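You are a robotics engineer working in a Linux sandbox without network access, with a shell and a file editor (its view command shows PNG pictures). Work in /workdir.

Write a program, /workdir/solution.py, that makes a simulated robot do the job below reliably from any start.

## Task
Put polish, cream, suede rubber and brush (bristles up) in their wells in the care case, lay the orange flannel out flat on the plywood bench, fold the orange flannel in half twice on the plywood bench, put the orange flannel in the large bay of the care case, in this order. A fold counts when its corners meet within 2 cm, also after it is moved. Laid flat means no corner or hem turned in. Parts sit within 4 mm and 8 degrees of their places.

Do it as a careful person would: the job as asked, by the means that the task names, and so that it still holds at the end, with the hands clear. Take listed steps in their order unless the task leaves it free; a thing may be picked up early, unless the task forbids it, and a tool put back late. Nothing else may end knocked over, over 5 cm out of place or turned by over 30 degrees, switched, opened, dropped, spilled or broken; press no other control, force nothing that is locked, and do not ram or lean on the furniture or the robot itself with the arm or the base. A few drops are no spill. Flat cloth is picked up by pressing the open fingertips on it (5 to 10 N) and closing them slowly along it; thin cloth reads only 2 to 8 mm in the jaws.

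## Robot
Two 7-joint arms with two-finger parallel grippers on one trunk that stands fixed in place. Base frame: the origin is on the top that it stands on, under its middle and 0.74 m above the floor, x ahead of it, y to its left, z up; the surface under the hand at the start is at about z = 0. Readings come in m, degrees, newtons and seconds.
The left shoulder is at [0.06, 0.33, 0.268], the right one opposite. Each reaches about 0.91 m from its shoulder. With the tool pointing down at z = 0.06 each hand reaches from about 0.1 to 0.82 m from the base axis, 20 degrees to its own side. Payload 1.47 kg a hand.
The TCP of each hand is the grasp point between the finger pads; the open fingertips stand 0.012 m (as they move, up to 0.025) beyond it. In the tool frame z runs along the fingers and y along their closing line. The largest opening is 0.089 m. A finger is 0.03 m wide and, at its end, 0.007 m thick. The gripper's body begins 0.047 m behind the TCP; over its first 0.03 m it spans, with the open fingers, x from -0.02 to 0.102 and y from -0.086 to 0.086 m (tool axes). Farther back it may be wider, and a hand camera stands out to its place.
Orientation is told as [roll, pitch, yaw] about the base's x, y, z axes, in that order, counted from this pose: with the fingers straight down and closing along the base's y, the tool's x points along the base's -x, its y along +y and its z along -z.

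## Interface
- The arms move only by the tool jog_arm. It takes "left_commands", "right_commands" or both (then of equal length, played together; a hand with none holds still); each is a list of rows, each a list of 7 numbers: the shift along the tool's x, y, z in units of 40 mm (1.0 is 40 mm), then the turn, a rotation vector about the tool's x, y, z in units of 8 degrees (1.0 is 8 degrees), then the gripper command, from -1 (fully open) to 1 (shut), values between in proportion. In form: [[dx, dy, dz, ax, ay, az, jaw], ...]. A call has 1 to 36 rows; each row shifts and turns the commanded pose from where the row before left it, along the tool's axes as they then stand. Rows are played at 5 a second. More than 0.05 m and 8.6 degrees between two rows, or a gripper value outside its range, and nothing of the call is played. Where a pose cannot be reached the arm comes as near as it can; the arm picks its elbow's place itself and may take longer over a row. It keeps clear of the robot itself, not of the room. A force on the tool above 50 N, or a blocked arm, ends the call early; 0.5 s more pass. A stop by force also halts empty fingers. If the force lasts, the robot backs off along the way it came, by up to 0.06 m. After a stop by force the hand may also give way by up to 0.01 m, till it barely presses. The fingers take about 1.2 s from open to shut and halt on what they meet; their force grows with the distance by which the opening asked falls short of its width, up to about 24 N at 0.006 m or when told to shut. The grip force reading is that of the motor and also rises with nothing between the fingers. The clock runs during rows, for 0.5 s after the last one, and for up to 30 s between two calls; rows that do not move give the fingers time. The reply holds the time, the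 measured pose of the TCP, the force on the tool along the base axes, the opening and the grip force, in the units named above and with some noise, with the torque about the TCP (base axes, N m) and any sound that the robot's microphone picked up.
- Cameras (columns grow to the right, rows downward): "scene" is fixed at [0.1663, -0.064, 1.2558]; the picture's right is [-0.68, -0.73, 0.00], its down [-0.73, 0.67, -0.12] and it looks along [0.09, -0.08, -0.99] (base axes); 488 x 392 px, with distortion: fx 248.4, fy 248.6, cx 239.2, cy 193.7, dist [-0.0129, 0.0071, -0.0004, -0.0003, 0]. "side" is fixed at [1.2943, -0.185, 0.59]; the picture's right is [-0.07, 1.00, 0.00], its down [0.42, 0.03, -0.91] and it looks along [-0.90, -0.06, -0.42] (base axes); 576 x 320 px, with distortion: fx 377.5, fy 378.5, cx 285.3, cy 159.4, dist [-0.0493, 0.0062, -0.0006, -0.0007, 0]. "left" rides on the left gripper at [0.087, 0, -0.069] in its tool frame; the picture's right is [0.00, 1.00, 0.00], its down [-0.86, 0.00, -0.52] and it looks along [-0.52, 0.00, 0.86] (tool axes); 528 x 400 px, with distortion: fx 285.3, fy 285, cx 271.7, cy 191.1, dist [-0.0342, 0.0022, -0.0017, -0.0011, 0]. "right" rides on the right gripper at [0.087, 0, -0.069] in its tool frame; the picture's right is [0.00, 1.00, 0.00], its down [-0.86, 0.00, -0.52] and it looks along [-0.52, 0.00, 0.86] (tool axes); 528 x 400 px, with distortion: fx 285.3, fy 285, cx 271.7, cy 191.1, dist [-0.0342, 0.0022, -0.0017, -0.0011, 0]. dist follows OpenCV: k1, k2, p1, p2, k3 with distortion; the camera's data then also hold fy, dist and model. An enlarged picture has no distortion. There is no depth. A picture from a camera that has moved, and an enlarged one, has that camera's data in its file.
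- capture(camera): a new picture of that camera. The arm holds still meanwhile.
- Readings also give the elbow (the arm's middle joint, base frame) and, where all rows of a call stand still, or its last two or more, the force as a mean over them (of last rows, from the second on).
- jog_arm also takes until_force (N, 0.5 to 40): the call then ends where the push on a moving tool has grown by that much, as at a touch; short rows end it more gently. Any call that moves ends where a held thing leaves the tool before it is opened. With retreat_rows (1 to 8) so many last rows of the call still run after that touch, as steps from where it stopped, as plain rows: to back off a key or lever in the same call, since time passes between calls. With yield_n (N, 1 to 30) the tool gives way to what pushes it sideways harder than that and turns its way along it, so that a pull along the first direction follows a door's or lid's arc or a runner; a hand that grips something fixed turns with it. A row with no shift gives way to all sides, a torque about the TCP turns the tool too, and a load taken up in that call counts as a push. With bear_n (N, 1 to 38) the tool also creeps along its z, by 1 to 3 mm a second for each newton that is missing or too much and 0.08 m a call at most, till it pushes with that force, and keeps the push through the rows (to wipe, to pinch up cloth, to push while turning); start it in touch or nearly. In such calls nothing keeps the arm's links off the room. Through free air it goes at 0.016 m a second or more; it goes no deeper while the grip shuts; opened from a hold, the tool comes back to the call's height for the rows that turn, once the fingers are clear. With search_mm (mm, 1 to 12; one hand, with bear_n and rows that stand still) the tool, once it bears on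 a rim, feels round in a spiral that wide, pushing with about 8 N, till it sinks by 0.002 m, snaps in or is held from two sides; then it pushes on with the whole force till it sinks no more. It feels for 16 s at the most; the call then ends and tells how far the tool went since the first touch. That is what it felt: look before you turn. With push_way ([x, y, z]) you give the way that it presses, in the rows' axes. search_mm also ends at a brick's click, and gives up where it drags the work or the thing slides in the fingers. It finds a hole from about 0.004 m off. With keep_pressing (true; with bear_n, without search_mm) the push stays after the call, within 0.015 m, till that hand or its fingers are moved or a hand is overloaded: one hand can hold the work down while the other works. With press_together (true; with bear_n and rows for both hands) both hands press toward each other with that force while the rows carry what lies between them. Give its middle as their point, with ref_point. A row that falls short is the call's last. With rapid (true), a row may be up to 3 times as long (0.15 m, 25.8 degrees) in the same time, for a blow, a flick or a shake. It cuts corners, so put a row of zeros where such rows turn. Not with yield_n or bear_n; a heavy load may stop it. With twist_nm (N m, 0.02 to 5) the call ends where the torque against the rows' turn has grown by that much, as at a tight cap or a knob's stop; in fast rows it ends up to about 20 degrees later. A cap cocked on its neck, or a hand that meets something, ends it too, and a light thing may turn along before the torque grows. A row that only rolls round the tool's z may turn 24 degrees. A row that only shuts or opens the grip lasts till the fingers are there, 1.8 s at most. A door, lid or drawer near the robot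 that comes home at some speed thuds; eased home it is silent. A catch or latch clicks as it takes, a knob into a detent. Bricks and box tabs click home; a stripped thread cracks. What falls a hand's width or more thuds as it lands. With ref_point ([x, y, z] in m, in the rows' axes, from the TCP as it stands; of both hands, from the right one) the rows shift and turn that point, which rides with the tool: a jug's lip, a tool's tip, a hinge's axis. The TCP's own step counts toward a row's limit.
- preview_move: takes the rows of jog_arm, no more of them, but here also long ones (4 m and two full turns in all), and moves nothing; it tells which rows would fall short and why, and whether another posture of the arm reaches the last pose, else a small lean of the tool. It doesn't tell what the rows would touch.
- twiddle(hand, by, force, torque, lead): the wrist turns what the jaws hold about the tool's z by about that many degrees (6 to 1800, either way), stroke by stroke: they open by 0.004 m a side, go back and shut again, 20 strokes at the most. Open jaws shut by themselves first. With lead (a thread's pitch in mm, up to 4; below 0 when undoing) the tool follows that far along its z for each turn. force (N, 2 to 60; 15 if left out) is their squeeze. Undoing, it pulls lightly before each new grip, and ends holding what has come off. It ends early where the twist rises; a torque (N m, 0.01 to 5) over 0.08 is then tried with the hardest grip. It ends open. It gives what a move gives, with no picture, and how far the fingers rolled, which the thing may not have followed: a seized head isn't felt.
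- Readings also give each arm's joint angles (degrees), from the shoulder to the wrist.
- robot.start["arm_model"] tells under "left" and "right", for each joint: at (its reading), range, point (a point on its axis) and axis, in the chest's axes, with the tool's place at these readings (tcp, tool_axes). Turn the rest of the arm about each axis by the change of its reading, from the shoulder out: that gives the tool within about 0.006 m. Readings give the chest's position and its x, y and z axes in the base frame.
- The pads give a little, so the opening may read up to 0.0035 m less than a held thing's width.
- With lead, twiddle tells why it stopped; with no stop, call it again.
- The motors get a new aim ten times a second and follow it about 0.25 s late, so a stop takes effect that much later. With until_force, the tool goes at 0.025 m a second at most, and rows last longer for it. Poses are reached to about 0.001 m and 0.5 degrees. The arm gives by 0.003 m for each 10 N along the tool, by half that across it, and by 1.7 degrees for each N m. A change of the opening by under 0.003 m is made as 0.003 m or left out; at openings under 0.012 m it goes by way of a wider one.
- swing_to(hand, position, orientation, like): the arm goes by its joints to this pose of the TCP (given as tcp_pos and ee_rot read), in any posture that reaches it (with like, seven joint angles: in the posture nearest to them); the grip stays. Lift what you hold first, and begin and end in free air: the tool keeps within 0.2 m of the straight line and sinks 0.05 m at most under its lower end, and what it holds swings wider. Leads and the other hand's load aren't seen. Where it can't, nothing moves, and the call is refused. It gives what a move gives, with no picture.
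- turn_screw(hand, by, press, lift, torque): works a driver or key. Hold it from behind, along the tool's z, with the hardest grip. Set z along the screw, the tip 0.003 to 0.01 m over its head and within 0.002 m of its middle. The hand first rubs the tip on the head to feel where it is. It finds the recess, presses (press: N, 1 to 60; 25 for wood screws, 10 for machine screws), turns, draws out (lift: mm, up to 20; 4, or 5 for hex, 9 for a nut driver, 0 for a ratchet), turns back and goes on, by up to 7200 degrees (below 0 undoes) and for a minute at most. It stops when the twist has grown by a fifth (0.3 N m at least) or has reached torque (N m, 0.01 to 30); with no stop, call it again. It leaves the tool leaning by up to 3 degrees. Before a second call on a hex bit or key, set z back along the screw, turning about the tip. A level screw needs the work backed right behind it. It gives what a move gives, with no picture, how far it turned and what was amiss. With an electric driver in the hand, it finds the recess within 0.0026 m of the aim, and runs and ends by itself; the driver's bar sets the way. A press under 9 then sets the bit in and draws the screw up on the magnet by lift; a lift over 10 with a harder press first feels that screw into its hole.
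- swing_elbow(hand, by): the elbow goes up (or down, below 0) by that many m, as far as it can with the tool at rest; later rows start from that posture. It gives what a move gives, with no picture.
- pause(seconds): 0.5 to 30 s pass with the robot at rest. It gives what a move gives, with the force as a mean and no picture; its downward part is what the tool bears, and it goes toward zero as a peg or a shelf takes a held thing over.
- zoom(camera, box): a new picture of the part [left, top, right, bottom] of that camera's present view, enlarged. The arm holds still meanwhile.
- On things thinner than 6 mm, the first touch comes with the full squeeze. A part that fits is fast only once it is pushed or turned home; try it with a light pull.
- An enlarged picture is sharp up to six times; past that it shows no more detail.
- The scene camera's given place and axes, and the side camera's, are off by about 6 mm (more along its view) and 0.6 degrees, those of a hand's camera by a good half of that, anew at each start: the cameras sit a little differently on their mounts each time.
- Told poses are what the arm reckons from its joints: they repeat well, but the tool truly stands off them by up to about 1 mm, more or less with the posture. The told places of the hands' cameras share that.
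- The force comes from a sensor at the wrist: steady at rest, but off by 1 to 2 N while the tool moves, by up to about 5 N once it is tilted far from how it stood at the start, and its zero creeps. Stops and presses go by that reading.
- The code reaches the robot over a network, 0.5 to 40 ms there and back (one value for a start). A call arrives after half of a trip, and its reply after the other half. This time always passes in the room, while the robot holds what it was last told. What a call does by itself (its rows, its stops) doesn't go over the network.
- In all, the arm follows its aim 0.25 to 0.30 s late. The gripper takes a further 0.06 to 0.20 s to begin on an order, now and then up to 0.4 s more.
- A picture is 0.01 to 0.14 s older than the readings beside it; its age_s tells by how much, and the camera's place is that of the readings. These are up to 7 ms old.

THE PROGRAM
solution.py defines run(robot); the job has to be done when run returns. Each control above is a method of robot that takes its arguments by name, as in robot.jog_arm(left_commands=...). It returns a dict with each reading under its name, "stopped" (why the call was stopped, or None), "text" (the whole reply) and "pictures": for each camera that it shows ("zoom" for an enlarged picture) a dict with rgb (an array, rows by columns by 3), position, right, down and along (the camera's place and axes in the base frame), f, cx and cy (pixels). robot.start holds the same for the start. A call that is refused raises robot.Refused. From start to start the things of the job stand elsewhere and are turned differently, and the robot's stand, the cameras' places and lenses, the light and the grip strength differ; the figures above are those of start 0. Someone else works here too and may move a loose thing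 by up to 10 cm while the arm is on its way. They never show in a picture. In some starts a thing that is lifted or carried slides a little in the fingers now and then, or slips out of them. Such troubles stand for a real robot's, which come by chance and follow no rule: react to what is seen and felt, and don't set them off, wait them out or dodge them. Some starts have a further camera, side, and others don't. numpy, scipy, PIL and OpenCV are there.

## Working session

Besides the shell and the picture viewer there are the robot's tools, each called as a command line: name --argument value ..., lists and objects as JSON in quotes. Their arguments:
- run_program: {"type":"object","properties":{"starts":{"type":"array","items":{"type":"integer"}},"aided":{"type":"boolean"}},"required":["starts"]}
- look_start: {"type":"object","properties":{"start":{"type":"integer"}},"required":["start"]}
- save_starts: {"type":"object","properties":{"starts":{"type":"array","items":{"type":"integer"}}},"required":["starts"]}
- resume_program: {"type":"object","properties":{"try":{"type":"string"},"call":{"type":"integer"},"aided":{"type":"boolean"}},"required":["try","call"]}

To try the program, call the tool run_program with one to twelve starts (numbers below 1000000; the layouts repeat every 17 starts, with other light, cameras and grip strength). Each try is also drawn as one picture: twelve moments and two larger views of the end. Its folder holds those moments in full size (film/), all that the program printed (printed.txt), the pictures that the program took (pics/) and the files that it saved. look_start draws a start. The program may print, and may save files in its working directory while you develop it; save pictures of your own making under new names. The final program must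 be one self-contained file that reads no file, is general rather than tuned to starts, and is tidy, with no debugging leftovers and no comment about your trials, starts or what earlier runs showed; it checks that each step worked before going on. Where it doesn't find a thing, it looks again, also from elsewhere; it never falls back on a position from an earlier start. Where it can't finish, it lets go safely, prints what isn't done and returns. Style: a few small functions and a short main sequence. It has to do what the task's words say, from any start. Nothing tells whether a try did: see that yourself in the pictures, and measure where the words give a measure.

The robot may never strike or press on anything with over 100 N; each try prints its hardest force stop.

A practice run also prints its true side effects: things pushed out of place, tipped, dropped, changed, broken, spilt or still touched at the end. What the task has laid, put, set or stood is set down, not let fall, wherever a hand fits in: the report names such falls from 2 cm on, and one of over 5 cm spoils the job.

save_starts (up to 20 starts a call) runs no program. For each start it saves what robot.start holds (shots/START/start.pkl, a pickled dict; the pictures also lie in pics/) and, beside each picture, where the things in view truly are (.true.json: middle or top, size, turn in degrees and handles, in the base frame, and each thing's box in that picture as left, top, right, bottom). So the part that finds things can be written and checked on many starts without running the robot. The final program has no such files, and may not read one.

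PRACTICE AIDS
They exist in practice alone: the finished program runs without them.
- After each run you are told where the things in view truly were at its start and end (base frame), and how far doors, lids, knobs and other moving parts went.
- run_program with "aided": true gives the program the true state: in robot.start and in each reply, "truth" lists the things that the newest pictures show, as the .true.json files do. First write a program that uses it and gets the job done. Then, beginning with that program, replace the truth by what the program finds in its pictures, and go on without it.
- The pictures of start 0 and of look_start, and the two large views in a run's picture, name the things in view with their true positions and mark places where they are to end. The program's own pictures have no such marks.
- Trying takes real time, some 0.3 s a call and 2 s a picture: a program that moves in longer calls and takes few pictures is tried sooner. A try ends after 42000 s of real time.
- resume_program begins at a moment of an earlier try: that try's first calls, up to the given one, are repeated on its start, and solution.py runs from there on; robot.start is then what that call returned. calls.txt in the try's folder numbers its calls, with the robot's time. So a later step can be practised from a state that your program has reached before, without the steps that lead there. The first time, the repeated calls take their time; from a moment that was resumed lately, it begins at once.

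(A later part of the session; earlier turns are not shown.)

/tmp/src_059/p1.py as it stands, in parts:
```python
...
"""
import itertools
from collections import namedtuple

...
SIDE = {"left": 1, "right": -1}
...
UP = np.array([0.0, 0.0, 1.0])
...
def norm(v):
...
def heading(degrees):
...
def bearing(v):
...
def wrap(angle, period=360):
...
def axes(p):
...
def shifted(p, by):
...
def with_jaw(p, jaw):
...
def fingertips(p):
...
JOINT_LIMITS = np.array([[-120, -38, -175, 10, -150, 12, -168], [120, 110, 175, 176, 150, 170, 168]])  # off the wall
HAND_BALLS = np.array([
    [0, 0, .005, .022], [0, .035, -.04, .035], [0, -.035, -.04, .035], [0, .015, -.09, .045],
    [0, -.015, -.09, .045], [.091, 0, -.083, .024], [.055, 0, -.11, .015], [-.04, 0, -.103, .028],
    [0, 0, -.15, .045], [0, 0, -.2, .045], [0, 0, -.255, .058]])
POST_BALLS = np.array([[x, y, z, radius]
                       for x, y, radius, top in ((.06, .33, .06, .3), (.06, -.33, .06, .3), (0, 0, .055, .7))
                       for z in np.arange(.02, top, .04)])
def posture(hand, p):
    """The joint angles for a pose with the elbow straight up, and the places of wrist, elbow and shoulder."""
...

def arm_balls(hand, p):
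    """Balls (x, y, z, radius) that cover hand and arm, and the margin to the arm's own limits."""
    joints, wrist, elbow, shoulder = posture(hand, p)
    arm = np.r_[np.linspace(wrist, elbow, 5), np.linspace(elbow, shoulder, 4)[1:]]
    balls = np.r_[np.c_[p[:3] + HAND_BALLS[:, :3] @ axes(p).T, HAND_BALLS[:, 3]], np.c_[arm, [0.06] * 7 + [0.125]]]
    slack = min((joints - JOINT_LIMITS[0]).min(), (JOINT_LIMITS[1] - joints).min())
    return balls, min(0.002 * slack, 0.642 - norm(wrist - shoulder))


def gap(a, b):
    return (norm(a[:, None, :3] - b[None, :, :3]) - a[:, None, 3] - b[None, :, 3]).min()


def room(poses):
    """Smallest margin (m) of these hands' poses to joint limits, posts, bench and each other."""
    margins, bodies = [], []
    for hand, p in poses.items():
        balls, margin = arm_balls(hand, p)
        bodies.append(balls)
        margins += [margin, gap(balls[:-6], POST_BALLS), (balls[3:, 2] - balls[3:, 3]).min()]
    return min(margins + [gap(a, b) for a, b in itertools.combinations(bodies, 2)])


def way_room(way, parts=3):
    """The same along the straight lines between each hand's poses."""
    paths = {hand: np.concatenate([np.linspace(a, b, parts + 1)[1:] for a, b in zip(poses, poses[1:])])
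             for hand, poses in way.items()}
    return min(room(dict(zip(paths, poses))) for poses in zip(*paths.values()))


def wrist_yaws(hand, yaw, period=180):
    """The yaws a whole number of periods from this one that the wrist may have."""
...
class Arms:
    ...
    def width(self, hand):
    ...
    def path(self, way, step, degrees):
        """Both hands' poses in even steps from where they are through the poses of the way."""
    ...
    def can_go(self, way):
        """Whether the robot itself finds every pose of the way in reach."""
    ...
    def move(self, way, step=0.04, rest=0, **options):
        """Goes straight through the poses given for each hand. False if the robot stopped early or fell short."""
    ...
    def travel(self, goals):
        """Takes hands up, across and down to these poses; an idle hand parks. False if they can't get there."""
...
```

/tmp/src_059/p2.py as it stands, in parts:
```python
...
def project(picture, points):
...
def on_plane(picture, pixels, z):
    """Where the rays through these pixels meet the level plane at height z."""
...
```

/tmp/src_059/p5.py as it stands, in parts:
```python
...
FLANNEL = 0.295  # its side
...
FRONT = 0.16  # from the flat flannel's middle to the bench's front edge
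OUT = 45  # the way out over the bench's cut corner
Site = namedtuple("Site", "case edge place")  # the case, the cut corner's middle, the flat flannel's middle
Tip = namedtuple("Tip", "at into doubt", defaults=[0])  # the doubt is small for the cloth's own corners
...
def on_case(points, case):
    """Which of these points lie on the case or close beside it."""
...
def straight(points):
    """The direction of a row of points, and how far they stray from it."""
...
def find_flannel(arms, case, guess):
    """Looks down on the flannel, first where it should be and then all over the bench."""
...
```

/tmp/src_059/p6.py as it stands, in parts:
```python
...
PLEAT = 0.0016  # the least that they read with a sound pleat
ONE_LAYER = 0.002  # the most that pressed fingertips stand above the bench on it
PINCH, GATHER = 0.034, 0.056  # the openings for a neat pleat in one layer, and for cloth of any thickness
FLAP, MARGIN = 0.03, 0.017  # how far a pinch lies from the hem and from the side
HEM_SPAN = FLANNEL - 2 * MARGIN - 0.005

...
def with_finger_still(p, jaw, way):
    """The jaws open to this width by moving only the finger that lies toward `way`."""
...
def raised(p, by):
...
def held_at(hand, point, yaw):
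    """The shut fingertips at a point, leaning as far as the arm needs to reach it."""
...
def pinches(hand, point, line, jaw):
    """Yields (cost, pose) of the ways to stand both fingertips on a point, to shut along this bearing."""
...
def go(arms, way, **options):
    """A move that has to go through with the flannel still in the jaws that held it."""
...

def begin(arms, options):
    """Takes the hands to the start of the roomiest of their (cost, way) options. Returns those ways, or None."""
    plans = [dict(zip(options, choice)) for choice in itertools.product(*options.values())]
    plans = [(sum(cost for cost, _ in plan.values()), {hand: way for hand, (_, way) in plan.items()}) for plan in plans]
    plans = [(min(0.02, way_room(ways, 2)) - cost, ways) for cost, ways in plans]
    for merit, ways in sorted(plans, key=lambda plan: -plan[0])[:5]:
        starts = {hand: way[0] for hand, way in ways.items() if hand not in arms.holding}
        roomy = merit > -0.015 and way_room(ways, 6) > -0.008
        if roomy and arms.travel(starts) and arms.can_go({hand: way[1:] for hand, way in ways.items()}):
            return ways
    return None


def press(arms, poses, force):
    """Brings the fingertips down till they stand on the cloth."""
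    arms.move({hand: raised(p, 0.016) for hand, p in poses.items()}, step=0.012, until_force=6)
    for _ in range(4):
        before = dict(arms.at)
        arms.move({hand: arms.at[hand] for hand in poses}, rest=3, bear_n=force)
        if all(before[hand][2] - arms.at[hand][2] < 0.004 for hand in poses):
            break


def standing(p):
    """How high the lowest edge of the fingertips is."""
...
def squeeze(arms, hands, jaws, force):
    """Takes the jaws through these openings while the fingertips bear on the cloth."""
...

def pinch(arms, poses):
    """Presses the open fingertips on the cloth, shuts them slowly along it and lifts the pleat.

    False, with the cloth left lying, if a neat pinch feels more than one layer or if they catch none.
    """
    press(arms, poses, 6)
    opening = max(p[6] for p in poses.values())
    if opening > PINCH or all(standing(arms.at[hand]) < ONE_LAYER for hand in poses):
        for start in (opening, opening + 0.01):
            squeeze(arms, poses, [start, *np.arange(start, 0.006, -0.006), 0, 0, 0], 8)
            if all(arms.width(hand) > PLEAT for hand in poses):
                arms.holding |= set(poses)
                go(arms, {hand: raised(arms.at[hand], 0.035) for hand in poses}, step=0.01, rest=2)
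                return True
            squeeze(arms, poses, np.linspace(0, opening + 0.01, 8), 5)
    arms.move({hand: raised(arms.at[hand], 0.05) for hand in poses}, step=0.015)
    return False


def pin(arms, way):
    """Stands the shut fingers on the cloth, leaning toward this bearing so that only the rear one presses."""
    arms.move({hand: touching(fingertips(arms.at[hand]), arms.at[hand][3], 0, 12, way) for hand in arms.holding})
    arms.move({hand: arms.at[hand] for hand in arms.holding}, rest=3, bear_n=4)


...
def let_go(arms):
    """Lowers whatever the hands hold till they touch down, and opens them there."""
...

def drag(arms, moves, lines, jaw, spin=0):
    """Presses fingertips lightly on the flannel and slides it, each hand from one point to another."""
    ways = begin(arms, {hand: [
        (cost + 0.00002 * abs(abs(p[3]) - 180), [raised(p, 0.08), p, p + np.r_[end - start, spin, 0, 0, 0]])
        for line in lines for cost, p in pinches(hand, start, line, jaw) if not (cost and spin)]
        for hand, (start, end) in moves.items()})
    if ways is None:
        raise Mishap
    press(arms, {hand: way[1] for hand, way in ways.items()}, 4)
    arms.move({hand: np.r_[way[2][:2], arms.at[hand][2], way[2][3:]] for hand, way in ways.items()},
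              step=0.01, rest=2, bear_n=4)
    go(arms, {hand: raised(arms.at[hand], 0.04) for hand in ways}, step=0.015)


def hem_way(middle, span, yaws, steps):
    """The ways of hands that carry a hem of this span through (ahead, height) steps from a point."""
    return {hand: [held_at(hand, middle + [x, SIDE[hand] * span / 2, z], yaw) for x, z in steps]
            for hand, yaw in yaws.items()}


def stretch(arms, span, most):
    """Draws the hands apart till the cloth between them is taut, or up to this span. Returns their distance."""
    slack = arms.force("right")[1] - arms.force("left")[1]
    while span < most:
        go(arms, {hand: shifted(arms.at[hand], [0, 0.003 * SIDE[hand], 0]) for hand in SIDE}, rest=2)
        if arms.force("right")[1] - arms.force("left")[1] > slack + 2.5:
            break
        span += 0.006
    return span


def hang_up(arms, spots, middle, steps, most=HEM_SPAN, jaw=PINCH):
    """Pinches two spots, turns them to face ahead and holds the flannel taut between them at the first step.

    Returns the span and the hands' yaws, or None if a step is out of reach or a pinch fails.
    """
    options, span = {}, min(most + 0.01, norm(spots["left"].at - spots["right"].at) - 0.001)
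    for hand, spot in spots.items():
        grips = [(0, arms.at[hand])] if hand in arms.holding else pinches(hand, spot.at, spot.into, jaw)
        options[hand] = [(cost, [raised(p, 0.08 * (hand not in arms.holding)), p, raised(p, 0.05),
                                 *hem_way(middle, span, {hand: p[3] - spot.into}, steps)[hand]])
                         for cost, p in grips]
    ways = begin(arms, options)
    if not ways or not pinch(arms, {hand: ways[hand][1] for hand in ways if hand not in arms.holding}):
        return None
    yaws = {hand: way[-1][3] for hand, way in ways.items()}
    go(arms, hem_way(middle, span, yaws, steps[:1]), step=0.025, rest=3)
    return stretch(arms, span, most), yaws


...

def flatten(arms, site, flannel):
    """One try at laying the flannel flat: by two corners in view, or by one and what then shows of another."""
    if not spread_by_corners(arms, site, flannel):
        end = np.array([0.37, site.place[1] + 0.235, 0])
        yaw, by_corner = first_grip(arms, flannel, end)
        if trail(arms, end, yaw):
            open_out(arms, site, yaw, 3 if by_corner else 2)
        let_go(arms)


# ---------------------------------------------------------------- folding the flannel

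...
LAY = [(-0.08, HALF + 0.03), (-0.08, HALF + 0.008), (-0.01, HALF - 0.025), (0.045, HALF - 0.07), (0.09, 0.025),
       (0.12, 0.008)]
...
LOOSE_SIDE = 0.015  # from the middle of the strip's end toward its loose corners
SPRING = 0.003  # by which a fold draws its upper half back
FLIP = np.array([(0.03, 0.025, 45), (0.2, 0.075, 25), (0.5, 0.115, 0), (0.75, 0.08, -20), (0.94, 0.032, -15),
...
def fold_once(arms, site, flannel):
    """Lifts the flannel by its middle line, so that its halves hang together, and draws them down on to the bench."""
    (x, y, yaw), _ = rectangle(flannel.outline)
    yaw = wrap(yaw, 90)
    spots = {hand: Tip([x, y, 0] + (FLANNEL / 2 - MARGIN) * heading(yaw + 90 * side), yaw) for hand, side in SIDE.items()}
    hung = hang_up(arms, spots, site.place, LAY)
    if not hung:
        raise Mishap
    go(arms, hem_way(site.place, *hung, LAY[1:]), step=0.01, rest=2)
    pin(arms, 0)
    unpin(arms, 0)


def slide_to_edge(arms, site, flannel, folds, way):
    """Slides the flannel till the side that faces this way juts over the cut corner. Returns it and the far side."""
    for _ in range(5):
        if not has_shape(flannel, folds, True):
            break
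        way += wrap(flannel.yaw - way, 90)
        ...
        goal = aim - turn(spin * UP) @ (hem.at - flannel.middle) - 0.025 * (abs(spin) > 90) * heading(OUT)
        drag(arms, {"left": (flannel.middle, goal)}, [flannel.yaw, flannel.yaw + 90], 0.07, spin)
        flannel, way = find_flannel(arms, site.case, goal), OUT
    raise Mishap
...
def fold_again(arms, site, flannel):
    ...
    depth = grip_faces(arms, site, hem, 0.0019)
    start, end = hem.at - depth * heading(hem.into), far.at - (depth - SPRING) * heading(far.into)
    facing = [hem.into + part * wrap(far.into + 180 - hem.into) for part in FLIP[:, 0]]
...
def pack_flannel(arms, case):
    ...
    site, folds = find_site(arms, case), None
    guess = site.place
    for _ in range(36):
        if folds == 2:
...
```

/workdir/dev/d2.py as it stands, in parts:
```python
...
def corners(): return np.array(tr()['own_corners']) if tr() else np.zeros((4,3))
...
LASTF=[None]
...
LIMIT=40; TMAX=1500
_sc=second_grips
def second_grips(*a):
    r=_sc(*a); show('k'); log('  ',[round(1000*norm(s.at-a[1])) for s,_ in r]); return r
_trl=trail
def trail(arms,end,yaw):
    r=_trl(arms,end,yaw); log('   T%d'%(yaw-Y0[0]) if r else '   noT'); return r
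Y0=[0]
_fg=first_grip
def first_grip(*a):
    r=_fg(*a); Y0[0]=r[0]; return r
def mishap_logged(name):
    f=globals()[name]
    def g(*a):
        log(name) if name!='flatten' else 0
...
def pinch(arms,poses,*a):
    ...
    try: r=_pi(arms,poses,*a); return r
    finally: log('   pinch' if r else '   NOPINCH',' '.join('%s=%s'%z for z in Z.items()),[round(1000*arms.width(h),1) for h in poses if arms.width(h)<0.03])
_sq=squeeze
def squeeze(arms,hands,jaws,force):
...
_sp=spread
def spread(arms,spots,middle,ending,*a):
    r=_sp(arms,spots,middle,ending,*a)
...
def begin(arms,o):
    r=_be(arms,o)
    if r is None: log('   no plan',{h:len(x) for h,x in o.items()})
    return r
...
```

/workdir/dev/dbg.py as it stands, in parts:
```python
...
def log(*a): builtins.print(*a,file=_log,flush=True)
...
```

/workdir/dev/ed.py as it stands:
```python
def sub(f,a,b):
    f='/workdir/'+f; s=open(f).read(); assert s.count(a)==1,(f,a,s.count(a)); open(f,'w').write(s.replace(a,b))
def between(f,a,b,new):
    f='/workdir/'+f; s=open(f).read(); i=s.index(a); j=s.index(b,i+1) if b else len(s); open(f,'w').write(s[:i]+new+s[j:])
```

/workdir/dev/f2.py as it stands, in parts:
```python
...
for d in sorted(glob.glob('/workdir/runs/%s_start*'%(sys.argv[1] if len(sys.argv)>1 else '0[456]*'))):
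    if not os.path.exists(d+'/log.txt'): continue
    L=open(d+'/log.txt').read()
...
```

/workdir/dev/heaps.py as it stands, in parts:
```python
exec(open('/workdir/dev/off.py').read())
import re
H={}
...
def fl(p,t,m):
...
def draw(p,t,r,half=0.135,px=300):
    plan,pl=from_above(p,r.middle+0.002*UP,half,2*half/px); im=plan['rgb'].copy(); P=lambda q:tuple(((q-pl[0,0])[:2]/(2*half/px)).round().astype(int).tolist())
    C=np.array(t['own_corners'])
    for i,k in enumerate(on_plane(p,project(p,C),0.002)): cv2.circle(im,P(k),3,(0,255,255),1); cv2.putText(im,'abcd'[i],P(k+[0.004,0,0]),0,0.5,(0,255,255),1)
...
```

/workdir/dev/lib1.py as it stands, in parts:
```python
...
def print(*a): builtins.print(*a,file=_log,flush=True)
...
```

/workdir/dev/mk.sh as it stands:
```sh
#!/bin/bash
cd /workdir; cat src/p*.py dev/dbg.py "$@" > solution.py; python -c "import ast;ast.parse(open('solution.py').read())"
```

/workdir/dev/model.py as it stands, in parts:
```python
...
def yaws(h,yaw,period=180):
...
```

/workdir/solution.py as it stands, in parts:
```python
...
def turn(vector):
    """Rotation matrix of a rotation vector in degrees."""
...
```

```bash
cd /workdir; cat > /tmp/e.py <<'EOF'
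import sys; sys.path.insert(0,'/workdir/dev')
from ed import *
# cached room
between('src/p1.py','def arm_balls(','def way_room(','''def gap(a, b):
    return (norm(a[:, None, :3] - b[None, :, :3]) - a[:, None, 3] - b[None, :, 3]).min()


@functools.lru_cache(4096)
def arm_balls(hand, p):
    """Balls (x, y, z, radius) that cover hand and arm, and their margin to the joint limits, posts and bench."""
    joints, wrist, elbow, shoulder = posture(hand, np.array(p))
    arm = np.r_[np.linspace(wrist, elbow, 5), np.linspace(elbow, shoulder, 4)[1:]]
    balls = np.r_[np.c_[p[:3] + HAND_BALLS[:, :3] @ axes(p).T, HAND_BALLS[:, 3]], np.c_[arm, [0.06] * 7 + [0.125]]]
    slack = min((joints - JOINT_LIMITS[0]).min(), (JOINT_LIMITS[1] - joints).min())
    return balls, min(0.002 * slack, 0.642 - norm(wrist - shoulder), gap(balls[:-6], POST_BALLS),
                      (balls[3:, 2] - balls[3:, 3]).min())


def room(poses):
    """Smallest margin (m) of these hands' poses to joint limits, posts, bench and each other."""
    bodies, margins = zip(*(arm_balls(hand, tuple(p)) for hand, p in poses.items()))
    return min([*margins, *(gap(a, b) for a, b in itertools.combinations(bodies, 2))])


''')
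sub('src/p1.py','import itertools\n','import functools\nimport itertools\n')
between('src/p6.py','def pinch(arms, poses):','def pin(arms','''def pinch(arms, poses, neat):
    """Presses the open fingertips on the cloth, shuts them slowly along it and lifts the pleat.

    False, with the cloth left lying, if they catch none or if a neat pinch feels more than one layer.
    """
    press(arms, poses, 6)
    empty = list(poses)
    if not neat or all(standing(arms.at[hand]) < ONE_LAYER for hand in poses):
        for opening in PINCH + WIDER * np.arange(2 if neat else 3):
            squeeze(arms, empty, [opening, *np.arange(opening, 0.006, -0.006), 0, 0, 0], 8)
            empty = [hand for hand in empty if arms.width(hand) < PLEAT]
            if not empty:
                arms.holding |= set(poses)
                go(arms, {hand: raised(arms.at[hand], 0.035) for hand in poses}, step=0.01, rest=2)
                return True
            squeeze(arms, empty, np.linspace(0, opening + WIDER, 8), 5)
        arms.move({hand: with_jaw(arms.at[hand], max(PINCH, arms.at[hand][6])) for hand in poses}, rest=2)
    arms.move({hand: raised(arms.at[hand], 0.05) for hand in poses}, step=0.015)
    return False


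''')
sub('src/p6.py','PINCH, GATHER = 0.034, 0.056  # the openings for a neat pleat in one layer, and for cloth of any thickness','PINCH, WIDER = 0.034, 0.011  # the opening for a pinch, and how much more it is at each further try')
between('src/p6.py','def begin(','def press(','''def begin(arms, options):
    """Takes the hands to the start of the roomiest of their (cost, way) options. Returns those ways, or None."""
    plans = [(sum(cost for cost, _ in choice), {hand: way for hand, (_, way) in zip(options, choice)})
             for choice in itertools.product(*options.values())]
    plans = [(min(0.02, way_room(ways, 2)) - cost, ways) for cost, ways in plans]
    for merit, ways in sorted(plans, key=lambda plan: -plan[0])[:5]:
        if (merit > -0.02 and way_room(ways, 6) > -0.008 and arms.travel({hand: way[0] for hand, way in ways.items()})
                and arms.can_go({hand: way[1:] for hand, way in ways.items()})):
            return ways
    return None


''')
between('src/p6.py','def drag(','def stretch(','''def drag(arms, moves, lines, jaw, spin=0):
    """Presses fingertips lightly on the flannel and slides it, each from a point to another. False if out of reach."""
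    ways = begin(arms, {hand: [
        (cost + 0.00002 * abs(abs(p[3]) - 180), [raised(p, 0.08), p, p + np.r_[end - start, spin, 0, 0, 0]])
        for line in lines for cost, p in pinches(hand, start, line, jaw) if not (cost and spin)]
        for hand, (start, end) in moves.items()})
    if ways:
        press(arms, {hand: way[1] for hand, way in ways.items()}, 4)
        arms.move({hand: np.r_[way[2][:2], arms.at[hand][2], way[2][3:]] for hand, way in ways.items()},
                  step=0.01, rest=2, bear_n=4)
        go(arms, {hand: raised(arms.at[hand], 0.04) for hand in ways}, step=0.015)
    return bool(ways)


def hem_way(middle, span, yaws, steps):
    """The ways of hands that carry a hem of this span through (ahead, height) steps from a point."""
    return {hand: [held_at(hand, middle + [x, SIDE[hand] * span / 2, z], yaw) for x, z in steps]
            for hand, yaw in yaws.items()}


def lift_way(hand, spots, span, yaw, goal):
    """A hand's way up, on which the line between the two spots turns to lie across and its middle goes to the goal."""
    start = (spots["left"].at + spots["right"].at) / 2
    twist = wrap(bearing(spots["left"].at - start) - 90)
    return [held_at(hand, start + part * (goal - start) + span / 2 * heading(90 * SIDE[hand] + (1 - part) * twist),
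                    yaw - part * spots[hand].into) for part in (0.25, 0.5, 0.75, 1)]


''')
between('src/p6.py','def hang_up(','# ---------------------------------------------------------------- folding the flannel','''def hang_up(arms, spots, middle, steps, neat):
    """Pinches two spots, turns them to face ahead and holds the flannel taut between them at the first step.

    Returns the span and the hands' yaws, or None if a step is out of reach or a pinch fails.
    """
    most = HEM_SPAN if neat else WIDEST_SPAN
    span, (x, z) = min(most + 0.01, norm(spots["left"].at - spots["right"].at) - 0.001), steps[0]
    ways = begin(arms, {hand: [
        (cost, [raised(p, 0.08), p, raised(p, 0.035), *lift_way(hand, spots, span, p[3], middle + [x, 0, z]),
                *hem_way(middle, max(span, HEM_SPAN), {hand: p[3] - spot.into}, steps)[hand]])
        for cost, p in pinches(hand, spot.at, spot.into, PINCH)] for hand, spot in spots.items()})
    if not ways or not pinch(arms, {hand: way[1] for hand, way in ways.items()}, neat):
        return None
    go(arms, {hand: way[3:-len(steps)] for hand, way in ways.items()}, step=0.025, rest=3)
    return stretch(arms, span, most), {hand: way[-1][3] for hand, way in ways.items()}


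# ---------------------------------------------------------------- laying the flannel flat

SPREAD = [(-0.06, 0.325), (-0.125, 0.285), (-0.13, 0.268), (-0.04, 0.232), (0.02, 0.195), (0.08, 0.14), (0.12, 0.075)]
OVER_EDGE = SPREAD + [(FRONT + 0.005, 0.025), (FRONT + 0.022, 0.004)]
INWARD = [(0.02, 0.35), *((-x - 0.01, z) for x, z in SPREAD[1:]), (-0.14, 0.025), (-0.135, 0.008)]
TRAIL = [(-0.1, 0.33), (-0.13, 0.3), (0, 0.22), (0.1, 0.12), (0.16, 0.04)]
WHOLE_HEM = 0.28  # the least distance of two corners that have a straight hem between them
FAIRLY_OPEN = 0.62  # of the flannel's area


def on_bench(point, site):
    """Whether a pinch here has the bench under it."""
    beyond = [point[0] - site.place[0] - FRONT, (point - site.edge) @ heading(OUT), point[1] - site.edge[1] - 0.05]
    return max(beyond) < -0.02 and not on_case(point, site.case)


def is_whole_hem(a, b):
    """Whether two tips look like the ends of a hem that lies straight."""
    apart = a.at - b.at
    turns = np.array([wrap(a.into - bearing(-apart)), wrap(b.into - bearing(apart))])
    square = turns.prod() < 0 and (np.abs(np.abs(turns) - 45) < 30).all()
    return WHOLE_HEM < norm(apart) < FLANNEL + 0.01 and square and max(a.doubt, b.doubt) < 10


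def pair_doubt(flannel, a, b):
    """Small for two clear corners at one side of the flannel: lifted by those, it falls open."""
    apart = a.at - b.at
    sides = (flannel.outline - a.at) @ heading(bearing(apart) + 90)
    return (np.log((1 + a.doubt) * (1 + b.doubt)) + 40 * min(sides.max(), -sides.min())
            + 3 * (norm(apart) > FLANNEL + 0.01) - is_whole_hem(a, b) + abs(wrap(bearing(apart) - 90)) / 90)


def tip_pairs(flannel, chance):
    """The tips for the left and the right hand, the most promising first. A little chance keeps it from going round."""
    pairs = [(a, b) for a, b in itertools.permutations(flannel.tips[:6], 2)
             if norm(a.at - b.at) > 0.135 and abs(wrap(bearing(a.at - b.at) - 90)) < 115]
    return sorted(pairs, key=lambda pair: pair_doubt(flannel, *pair) + chance.normal(0, 0.5))


def hem_spots(left, right):
    """The places for two pinches by the hem that joins these tips, each with the way that is to face ahead."""
    spots = {}
    for hand, tip, other in (("left", left, right), ("right", right, left)):
        aside = 45 * np.sign(wrap(bearing(other.at - tip.at) - tip.into))
        at = tip.at + MARGIN * heading(tip.into + aside) + FLAP * heading(tip.into - aside)
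        spots[hand] = Tip(at, wrap(tip.into + aside + 90 * SIDE[hand]))
    return spots


def spread(arms, site, spots, final):
    """Lifts the flannel by two spots, draws it down over the bench and lets go. False if the spots can't be taken.

    Its lowest part is dragged from the first touch on, so that it can't turn under; the shorter the span, the lower
    that hangs. At the final spread the hem is let go just beyond the bench's edge, so that the pleats drop out of it.
    """
    steps, onward = (OVER_EDGE, heading(0)) if final else (INWARD, heading(180))
    hung = all(on_bench(spot.at, site) for spot in spots.values()) and hang_up(arms, spots, site.place, steps, final)
    if not hung:
        return False
    height = 1 if final else min(1.2, 1 + 2 * (HEM_SPAN - hung[0]))
    go(arms, hem_way(site.place, *hung, np.multiply(steps[1:-2], [1, height])), step=0.018)
    go(arms, hem_way(site.place, *hung, steps[-2:]), step=0.01)
    arms.holding.clear()
    ways = {hand: [with_finger_still(arms.at[hand], jaw, onward) for jaw in (0.01, 0.02, 0.03, 0.04, 0.04)]
            for hand in SIDE}
    arms.move({hand: way + [shifted(way[-1], 0.012 * onward + z * UP) for z in (0.02, 0.07)]
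               for hand, way in ways.items()}, step=0.015)
    return True


def draw_back(arms, site):
    """Pulls the flannel by its near hem off the bench's front edge."""
    flannel = find_flannel(arms, site.case, site.place + [0.05, 0, 0])
    ends = np.array([[np.percentile(flannel.outline[:, 0], 8), flannel.middle[1], 0], site.place - [FLANNEL / 2, 0, 0]])
    any(drag(arms, {hand: ends + [inside, 0.095 * side, 0] for hand, side in SIDE.items()}, [0, 90], 0.01)
        for inside in (0.03, 0.055, 0.085))


def trail(arms, site, flannel):
    """Takes a flannel that offers no two tips up with one hand, and draws it out across the free place."""
    spots = [tip.at + FLAP * heading(tip.into) for tip in flannel.tips[:3]]
    for at, hand in itertools.product([*(at for at in spots if on_bench(at, site)), flannel.middle], SIDE):
        ways = begin(arms, {hand: [
            (cost, [raised(p, 0.08), p, raised(p, 0.2), *(held_at(hand, site.place + [0, y, z], p[3]) for y, z in TRAIL)])
            for line in (0, 90) for cost, p in pinches(hand, at, flannel.yaw + line, PINCH)]})
        if ways and pinch(arms, {hand: ways[hand][1]}, False):
            go(arms, {hand: ways[hand][2:]}, step=0.02)
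            return let_go(arms)


def flatten(arms, site, flannel, chance):
    """One try at laying the flannel flat."""
    pairs = tip_pairs(flannel, chance)
    hems = [pair for pair in pairs if is_whole_hem(*pair) and flannel.share > FAIRLY_OPEN]
    if any(spread(arms, site, hem_spots(*pair), True) for pair in hems):
        draw_back(arms, site)
    elif not any(spread(arms, site, hem_spots(*pair), False) for pair in pairs):
        trail(arms, site, flannel)


''')
sub('src/p6.py','hung = hang_up(arms, spots, site.place, LAY)','hung = hang_up(arms, spots, site.place, LAY, True)')
sub('src/p6.py','''        drag(arms, {"left": (flannel.middle, goal)}, [flannel.yaw, flannel.yaw + 90], 0.07, spin)
''','''        if not drag(arms, {"left": (flannel.middle, goal)}, [flannel.yaw, flannel.yaw + 90], 0.07, spin):
            break
''')
sub('src/p6.py','SPRING = 0.003  # by which a fold draws its upper half back','CREEP = 0.005  # by which the upper half slides on as it is let go')
sub('src/p6.py','(depth - SPRING)','(depth + CREEP)')
sub('src/p6.py','    guess = site.place\n    for _ in range(36):','    guess, chance = site.place, np.random.default_rng(0)\n    for _ in range(36):')
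sub('src/p6.py','flatten(arms, site, flannel)\n            else','flatten(arms, site, flannel, chance)\n            else')
EOF
python /tmp/e.py
cat > dev/h2.py <<'EOF'
__name__='x'
exec(open('/workdir/dev/heaps.py').read())
def plan(spots,middle,steps,neat=False):
    most = HEM_SPAN if neat else WIDEST_SPAN
    span, (x, z) = min(most + 0.01, norm(spots["left"].at - spots["right"].at) - 0.001), steps[0]
    options={hand: [
        (cost, [raised(p, 0.08), p, raised(p, 0.035), *lift_way(hand, spots, span, p[3], middle + [x, 0, z]),
                *hem_way(middle, max(span, HEM_SPAN), {hand: p[3] - spot.into}, steps)[hand]])
        for cost, p in pinches(hand, spot.at, spot.into, PINCH)] for hand, spot in spots.items()}
    plans = [(sum(cost for cost, _ in choice), {hand: way for hand, (_, way) in zip(options, choice)}) for choice in itertools.product(*options.values())]
    plans = sorted([(min(0.02, way_room(ways, 2)) - cost, ways) for cost, ways in plans],key=lambda p:-p[0])
    if not plans: return None
    return plans[0]
def site_of(f):
    s=[l for l in open(os.path.dirname(f)+'/log.txt') if l.startswith('site')][0]; c=np.array([float(x) for x in s[s.index('[')+1:s.index(']')].split()])
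    cx=0.392 if c[0]<0.417 else 0.442; cy=-0.16 if c[1]-0.1>-0.185 else -0.21
    edge=np.array([cx+0.1005,cy+0.5675,0]); return Site(c,edge,np.array([cx+0.155-FRONT,max(edge[1]-0.212,c[1]+0.24),0]))
if len(sys.argv)>1:
  for k in sorted(H):
    f,p,t,m=H[k][-1][:4]; r=fl(p,t,m); site=site_of(f); K=on_plane(p,project(p,np.array(t['own_corners'])),0.002)
    nm=lambda q:('abcd'[np.argmin(norm((K-q.at)[:,:2]))] if norm((K-q.at)[:,:2]).min()<0.015 else 'F')+'%.0f'%q.doubt
    out=[]; t0=time.time()
    for a,b in tip_pairs(r,np.random.default_rng(0))[:4]:
        pl=plan(hem_spots(a,b),site.place,INWARD)
        if pl:
            R=[room({h:w[i] for h,w in pl[1].items()}) for i in range(len(pl[1]['left']))]
        out.append('%s-%s %d tw%d: %s'%(nm(a),nm(b),1000*norm(a.at-b.at),wrap(bearing(a.at-b.at)-90),pl and '%d/%d@%d'%(1000*pl[0],1000*way_room(pl[1],6),np.argmin(R))))
    print(k,site.place[:2],' | '.join(out),'%.1fs'%(time.time()-t0))
EOF
sed -i 's/^HEM_SPAN = FLANNEL - 2 \* MARGIN - 0.005/HEM_SPAN, WIDEST_SPAN = FLANNEL - 2 * MARGIN - 0.005, 0.33/' src/p6.py
python dev/h2.py 1
```

```text
0 [0.437 0.195] F14-d0 152 tw-3: 6/6@3 | b11-c7 136 tw-44: -27/-29@5 | c7-d0 185 tw71: -34/-34@3 | d0-c7 185 tw-108: -45/-38@3 1.6s
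1 [0.387 0.146] F4-d1 145 tw2: -6/-6@4 | c2-d1 171 tw90: -52/-52@4 | d1-c2 171 tw-89: -46/-46@6 | F4-c2 221 tw-48: -14/-14@5 1.4s
2 [0.387 0.195] F8-c18 200 tw-49: -11/-12@5 0.4s
3 [0.387 0.195] F12-d1 164 tw-8: 5/5@15 | F12-c2 208 tw-71: -8/-8@4 | c2-d1 197 tw61: -24/-24@4 | c2-F12 208 tw108: -36/-36@0 1.3s
4 [0.387 0.195] F6-d1 163 tw29: 2/2@3 | b8-d1 192 tw53: -11/-11@3 | F6-c19 190 tw-47: -21/-21@5 | c19-d1 219 tw86: -12/-12@3 1.4s
5 [0.387 0.195] F3-c2 200 tw-73: -9/-10@5 | c2-F3 200 tw106: -52/-48@4 | F10-F6 146 tw-35: -18/-18@4 | F3-F6 202 tw-27: -1/-1@6 0.8s
6 [0.387 0.195] F9-d0 163 tw-6: 5/5@15 | F9-c5 197 tw-75: -17/-18@5 | c5-d0 206 tw56: -39/-33@3 | c5-F9 197 tw104: -60/-52@0 1.1s
7 [0.437 0.146] F7-F2 176 tw-16: 7/7@15 | F28-F2 186 tw-2: 7/7@15 | c9-F2 198 tw63: -21/-22@4 | F28-F11 140 tw-68: -32/-32@0 1.5s
8 [0.387 0.195] F4-F10 177 tw-20: 5/5@15 | F4-F15 180 tw-72: -37/-39@0 | F4-F14 230 tw-38: 2/2@4 | c14-F4 205 tw109: -25/-30@3 1.1s
9 [0.387 0.195] F12-d1 171 tw15: 5/5@15 | F12-c2 203 tw-49: -17/-17@4 | c2-d1 202 tw80: -11/-11@4 | d1-c2 202 tw-99: -55/-52@0 1.2s
10 [0.387 0.195] F10-d2 147 tw22: 5/5@15 | F10-c0 222 tw-39: -4/-4@4 | d2-c0 200 tw-79: -27/-27@0 | c0-d2 200 tw100: -31/-33@4 0.9s
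11 [0.387 0.195] F8-d1 148 tw3: 0/0@3 | c3-d1 209 tw73: -15/-16@3 | b8-d1 182 tw36: -17/-17@6 | d1-c3 209 tw-106: -27/-19@0 1.3s
12 [0.387 0.195] F12-d1 148 tw-5: 5/5@15 | F13-d1 136 tw99: -49/-49@4 | d1-F13 136 tw-80: -39/-39@4 | d1-F14 151 tw-84: -48/-48@5 1.5s
13 [0.387 0.195] F9-d0 165 tw7: 5/5@15 | F13-d0 148 tw0: 5/5@15 | c7-d0 183 tw65: -42/-44@4 | b13-d0 169 tw29: -25/-25@6 1.1s
14 [0.387 0.195] F9-d2 149 tw6: 4/4@3 | d2-c3 197 tw-80: -20/-20@5 | d2-F13 157 tw-69: -19/-19@4 | c3-d2 197 tw99: -48/-51@4 1.5s
15 [0.387 0.195] F14-F6 146 tw36: -52/-38@3 | F10-d18 142 tw-8: 5/5@15 | a21-F6 147 tw-28: -36/-37@5 | F10-F16 165 tw-10: 5/5@15 1.1s
16 [0.437 0.195] c15-d1 196 tw51: -25/-18@0 | F19-d1 144 tw71: -26/-19@3 | F13-d1 180 tw67: -46/-39@3 | c15-F5 163 tw32: -21/-7@3 1.3s
```

```bash
cd /workdir; cat > /tmp/t.py <<'EOF'
exec(open('/workdir/dev/h2.py').read())
def why(poses):
    out={}
    B={}
    for hand,p in poses.items():
        j,w,e,s=posture(hand,p); balls,_=arm_balls(hand,tuple(p)); B[hand]=balls
        sl=np.minimum(j-JOINT_LIMITS[0],JOINT_LIMITS[1]-j)
        out[hand[0]+'j%d'%sl.argmin()]=0.002*sl.min(); out[hand[0]+'reach']=0.642-norm(w-s); out[hand[0]+'post']=gap(balls[:-6],POST_BALLS)
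    a,b=B.values(); d=norm(a[:,None,:3]-b[None,:,:3])-a[:,None,3]-b[None,:,3]; i=np.unravel_index(d.argmin(),d.shape); out['gap%d,%d'%i]=d.min()
    return min(out,key=out.get)
def plan2(spots,middle,steps,mode):
    span, (x, z) = min(0.34, norm(spots["left"].at - spots["right"].at) - 0.001), steps[0]
    start = (spots["left"].at + spots["right"].at) / 2; twist = wrap(bearing(spots["left"].at - start) - 90); goal=middle+[x,0,z]
    def lw(hand,p):
        end=hem_way(middle,span,{hand:p[3]-spots[hand].into},steps[:1])[hand][0]; out=[]
        for part in (.25,.5,.75,1):
            tw=(1-part) if mode!=2 else max(0,1-1.5*part)
            pt=start + part * (goal - start)*[1,1,1 if mode==0 else part] + span / 2 * heading(90 * SIDE[hand] + tw * twist)
            q=with_jaw(p+part*(end-p),0); q[3]=end[3]+tw*(p[3]-end[3]); out.append(shifted(q,pt-fingertips(q)))
        return out
    options={hand: [(cost, [raised(p, 0.08), p, raised(p, 0.035), *lw(hand,p),*hem_way(middle, max(span, HEM_SPAN), {hand: p[3] - spot.into}, steps)[hand]])
        for cost, p in pinches(hand, spot.at, spot.into, PINCH)] for hand, spot in spots.items()}
    plans = [(sum(cost for cost, _ in choice), {hand: way for hand, (_, way) in zip(options, choice)}) for choice in itertools.product(*options.values())]
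    plans = sorted([(min(0.02, way_room(ways, 2)) - cost*0.3, ways) for cost, ways in plans],key=lambda p:-p[0])
    return plans[0] if plans else None
for k in sorted(H):
    f,p,t,m=H[k][-1][:4]; r=fl(p,t,m); site=site_of(f); K=on_plane(p,project(p,np.array(t['own_corners'])),0.002)
    nm=lambda q:('abcd'[np.argmin(norm((K-q.at)[:,:2]))] if norm((K-q.at)[:,:2]).min()<0.015 else 'F')
    for a,b in tip_pairs(r,np.random.default_rng(0)):
        if nm(a)+nm(b) not in('cd','dc'): continue
        out=[]
        for pl in [plan(hem_spots(a,b),site.place,INWARD)]+[plan2(hem_spots(a,b),site.place,INWARD,mo) for mo in (0,1,2)]:
            if not pl: out.append('-'); continue
            P=[{h:w[i] for h,w in pl[1].items()} for i in range(len(pl[1]['left']))]; R=[room(q) for q in P]; i=np.argmin(R)
            out.append('%d@%d %s'%(1000*way_room(pl[1],6),i,why(P[i])))
        print(k,nm(a)+nm(b),round(wrap(bearing(a.at-b.at)-90)),' | '.join(out))
EOF
python /tmp/t.py
```

```text
0 cd 72 -34@3 gap5,4 | -30@3 gap5,3 | -30@3 gap5,3 | -25@5 gap6,5
0 dc -108 -38@3 gap11,10 | -17@6 gap6,5 | -17@6 gap6,5 | -17@6 gap6,5
1 cd 91 -52@4 gap10,10 | -44@4 gap5,4 | -44@4 gap5,4 | -44@4 gap5,3
1 dc -89 -46@6 gap3,5 | -39@0 gap11,10 | -39@0 gap11,10 | -37@6 gap3,5
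3 cd 61 -24@4 gap5,2 | -18@4 gap5,4 | -18@4 gap5,4 | -19@0 gap10,10
4 cd 87 -12@3 gap5,4 | -7@4 gap5,4 | -7@4 gap5,4 | -12@3 gap5,4
4 dc -93 -10@0 gap12,10 | 2@6 gap7,5 | 2@6 gap7,5 | 1@5 gap7,5
5 cd 56 -67@4 gap10,10 | -38@3 gap5,4 | -38@3 gap5,4 | -39@4 gap5,4
6 cd 57 -33@3 gap10,10 | -11@4 gap5,4 | -11@4 gap5,4 | -16@0 gap5,2
9 cd 80 -11@4 gap7,7 | 3@4 gap7,7 | 3@4 gap7,7 | 5@15 lj3
9 dc -100 -52@0 gap12,10 | -28@0 gap12,10 | -26@0 gap12,11 | -27@1 gap18,10
10 dc -80 -27@0 gap11,10 | -11@6 gap7,5 | -11@6 gap7,5 | -13@5 gap7,5
10 cd 100 -33@4 gap10,10 | -4@6 gap5,4 | -4@6 gap5,4 | -5@5 gap5,7
11 cd 73 -16@3 gap5,3 | -16@6 gap5,5 | -16@6 gap5,5 | -18@5 gap5,5
11 dc -107 -19@0 gap12,10 | -4@6 gap7,5 | -4@6 gap7,5 | -4@6 gap7,5
12 cd 64 -31@4 gap10,10 | -5@6 gap5,4 | -5@6 gap5,4 | -5@5 gap5,7
13 cd 66 -44@4 gap10,10 | -11@6 gap5,4 | -11@6 gap5,4 | -10@6 gap5,4
13 dc -114 -35@5 gap7,5 | -21@5 gap7,5 | -21@5 gap7,5 | -25@4 gap7,5
14 dc -80 -20@5 gap6,5 | -12@6 gap7,5 | -12@6 gap7,5 | -10@6 gap7,5
14 cd 100 -51@4 gap10,10 | -21@4 gap5,4 | -21@4 gap5,4 | -25@3 gap3,5
16 cd 51 -18@0 gap10,10 | 1@6 gap5,7 | 1@6 gap5,7 | 1@6 gap5,7
```

```bash
cd /workdir; cat > /tmp/e.py <<'EOF'
import sys; sys.path.insert(0,'/workdir/dev')
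from ed import *
between('src/p6.py','def lift_way(','def stretch(','''def lift_way(start, end, half, twist):
    """A hand's way between two poses, bowed so that the line to the other hand, 2 * half at the end, keeps its length."""
    return [shifted(start + part * (end - start),
                    turn((1 - part) * twist * UP) @ half - part * half - (1 - part) * turn(twist * UP) @ half)
            for part in (0.25, 0.5, 0.75, 1)]


''')
between('src/p6.py','    most = HEM_SPAN if neat','    if not ways or not pinch(arms, {hand: way[1] for hand, way in ways.items()}, neat)','''    apart, most = spots["left"].at - spots["right"].at, HEM_SPAN if neat else WIDEST_SPAN
    span = min(most + 0.01, norm(apart) - 0.001)

    def way_from(hand, p):
        (top, *_), down = (hem_way(middle, wide, {hand: p[3] - spots[hand].into}, steps)[hand]
                           for wide in (span, max(span, HEM_SPAN)))
        up = lift_way(with_jaw(raised(p, 0.035), 0), top, span / 2 * heading(90 * SIDE[hand]), wrap(bearing(apart) - 90))
        return [raised(p, 0.08), p, *up, *down]

    ways = begin(arms, {hand: [(cost, way_from(hand, p)) for cost, p in pinches(hand, spot.at, spot.into, PINCH)]
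                        for hand, spot in spots.items()})
''')
sub('src/p6.py','way[3:-len(steps)]','way[2:-len(steps)]')
between('dev/d2.py','_sc=second_grips','def mishap_logged','''_trl=trail
def trail(*a):
    log('   TRAIL'); return _trl(*a)
PAIR=['']
_hs=hem_spots
def hem_spots(a,b):
    p=LASTF[0][0]; K=on_plane(p,project(p,corners()),0.002)
    nm=lambda q:('abcd'[np.argmin(norm((K-q.at)[:,:2]))] if norm((K-q.at)[:,:2]).min()<0.015 else 'F')+'%.0f'%q.doubt
    PAIR[0]='%s-%s'%(nm(a),nm(b)); return _hs(a,b)
''')
sub('dev/d2.py',"log('   pinch' if r else '   NOPINCH',","log('   pinch' if r else '   NOPINCH',PAIR[0],")
sub('dev/d2.py',"if arms.width(h)<0.03])\n","if arms.width(h)<0.03]); PAIR[0]=''\n")
between('dev/d2.py','def spread(arms,spots','_pn=pin','''def spread(arms,site,spots,final):
    r=_sp(arms,site,spots,final)
    if r and final: log('   EDGE')
    return r
''')
sub('dev/d2.py',"log('   no plan',{h:len(x) for h,x in o.items()})","log('   no:'+PAIR[0]); PAIR[0]=''")
EOF
python /tmp/e.py; dev/mk.sh dev/d2.py dev/only.py; python -m pyflakes solution.py 2>/dev/null | head; sed -n '/^def lift_way/,/^# ---/p' src/p6.py
```

```text
def lift_way(start, end, half, twist):
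    """A hand's way between two poses, bowed so that the line to the other hand, 2 * half at the end, keeps its length."""
    return [shifted(start + part * (end - start),
                    turn((1 - part) * twist * UP) @ half - part * half - (1 - part) * turn(twist * UP) @ half)
            for part in (0.25, 0.5, 0.75, 1)]


def stretch(arms, span, most):
    """Draws the hands apart till the cloth between them is taut, or up to this span. Returns their distance."""
    slack = arms.force("right")[1] - arms.force("left")[1]
    while span < most:
        go(arms, {hand: shifted(arms.at[hand], [0, 0.003 * SIDE[hand], 0]) for hand in SIDE}, rest=2)
        if arms.force("right")[1] - arms.force("left")[1] > slack + 2.5:
            break
        span += 0.006
    return span


def hang_up(arms, spots, middle, steps, neat):
    """Pinches two spots, turns them to face ahead and holds the flannel taut between them at the first step.

    Returns the span and the hands' yaws, or None if a step is out of reach or a pinch fails.
    """
    apart, most = spots["left"].at - spots["right"].at, HEM_SPAN if neat else WIDEST_SPAN
    span = min(most + 0.01, norm(apart) - 0.001)

    def way_from(hand, p):
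        (top, *_), down = (hem_way(middle, wide, {hand: p[3] - spots[hand].into}, steps)[hand]
                           for wide in (span, max(span, HEM_SPAN)))
        up = lift_way(with_jaw(raised(p, 0.035), 0), top, span / 2 * heading(90 * SIDE[hand]), wrap(bearing(apart) - 90))
        return [raised(p, 0.08), p, *up, *down]

    ways = begin(arms, {hand: [(cost, way_from(hand, p)) for cost, p in pinches(hand, spot.at, spot.into, PINCH)]
                        for hand, spot in spots.items()})
    if not ways or not pinch(arms, {hand: way[1] for hand, way in ways.items()}, neat):
        return None
    go(arms, {hand: way[2:-len(steps)] for hand, way in ways.items()}, step=0.025, rest=3)
    return stretch(arms, span, most), {hand: way[-1][3] for hand, way in ways.items()}


# ---------------------------------------------------------------- laying the flannel flat
```

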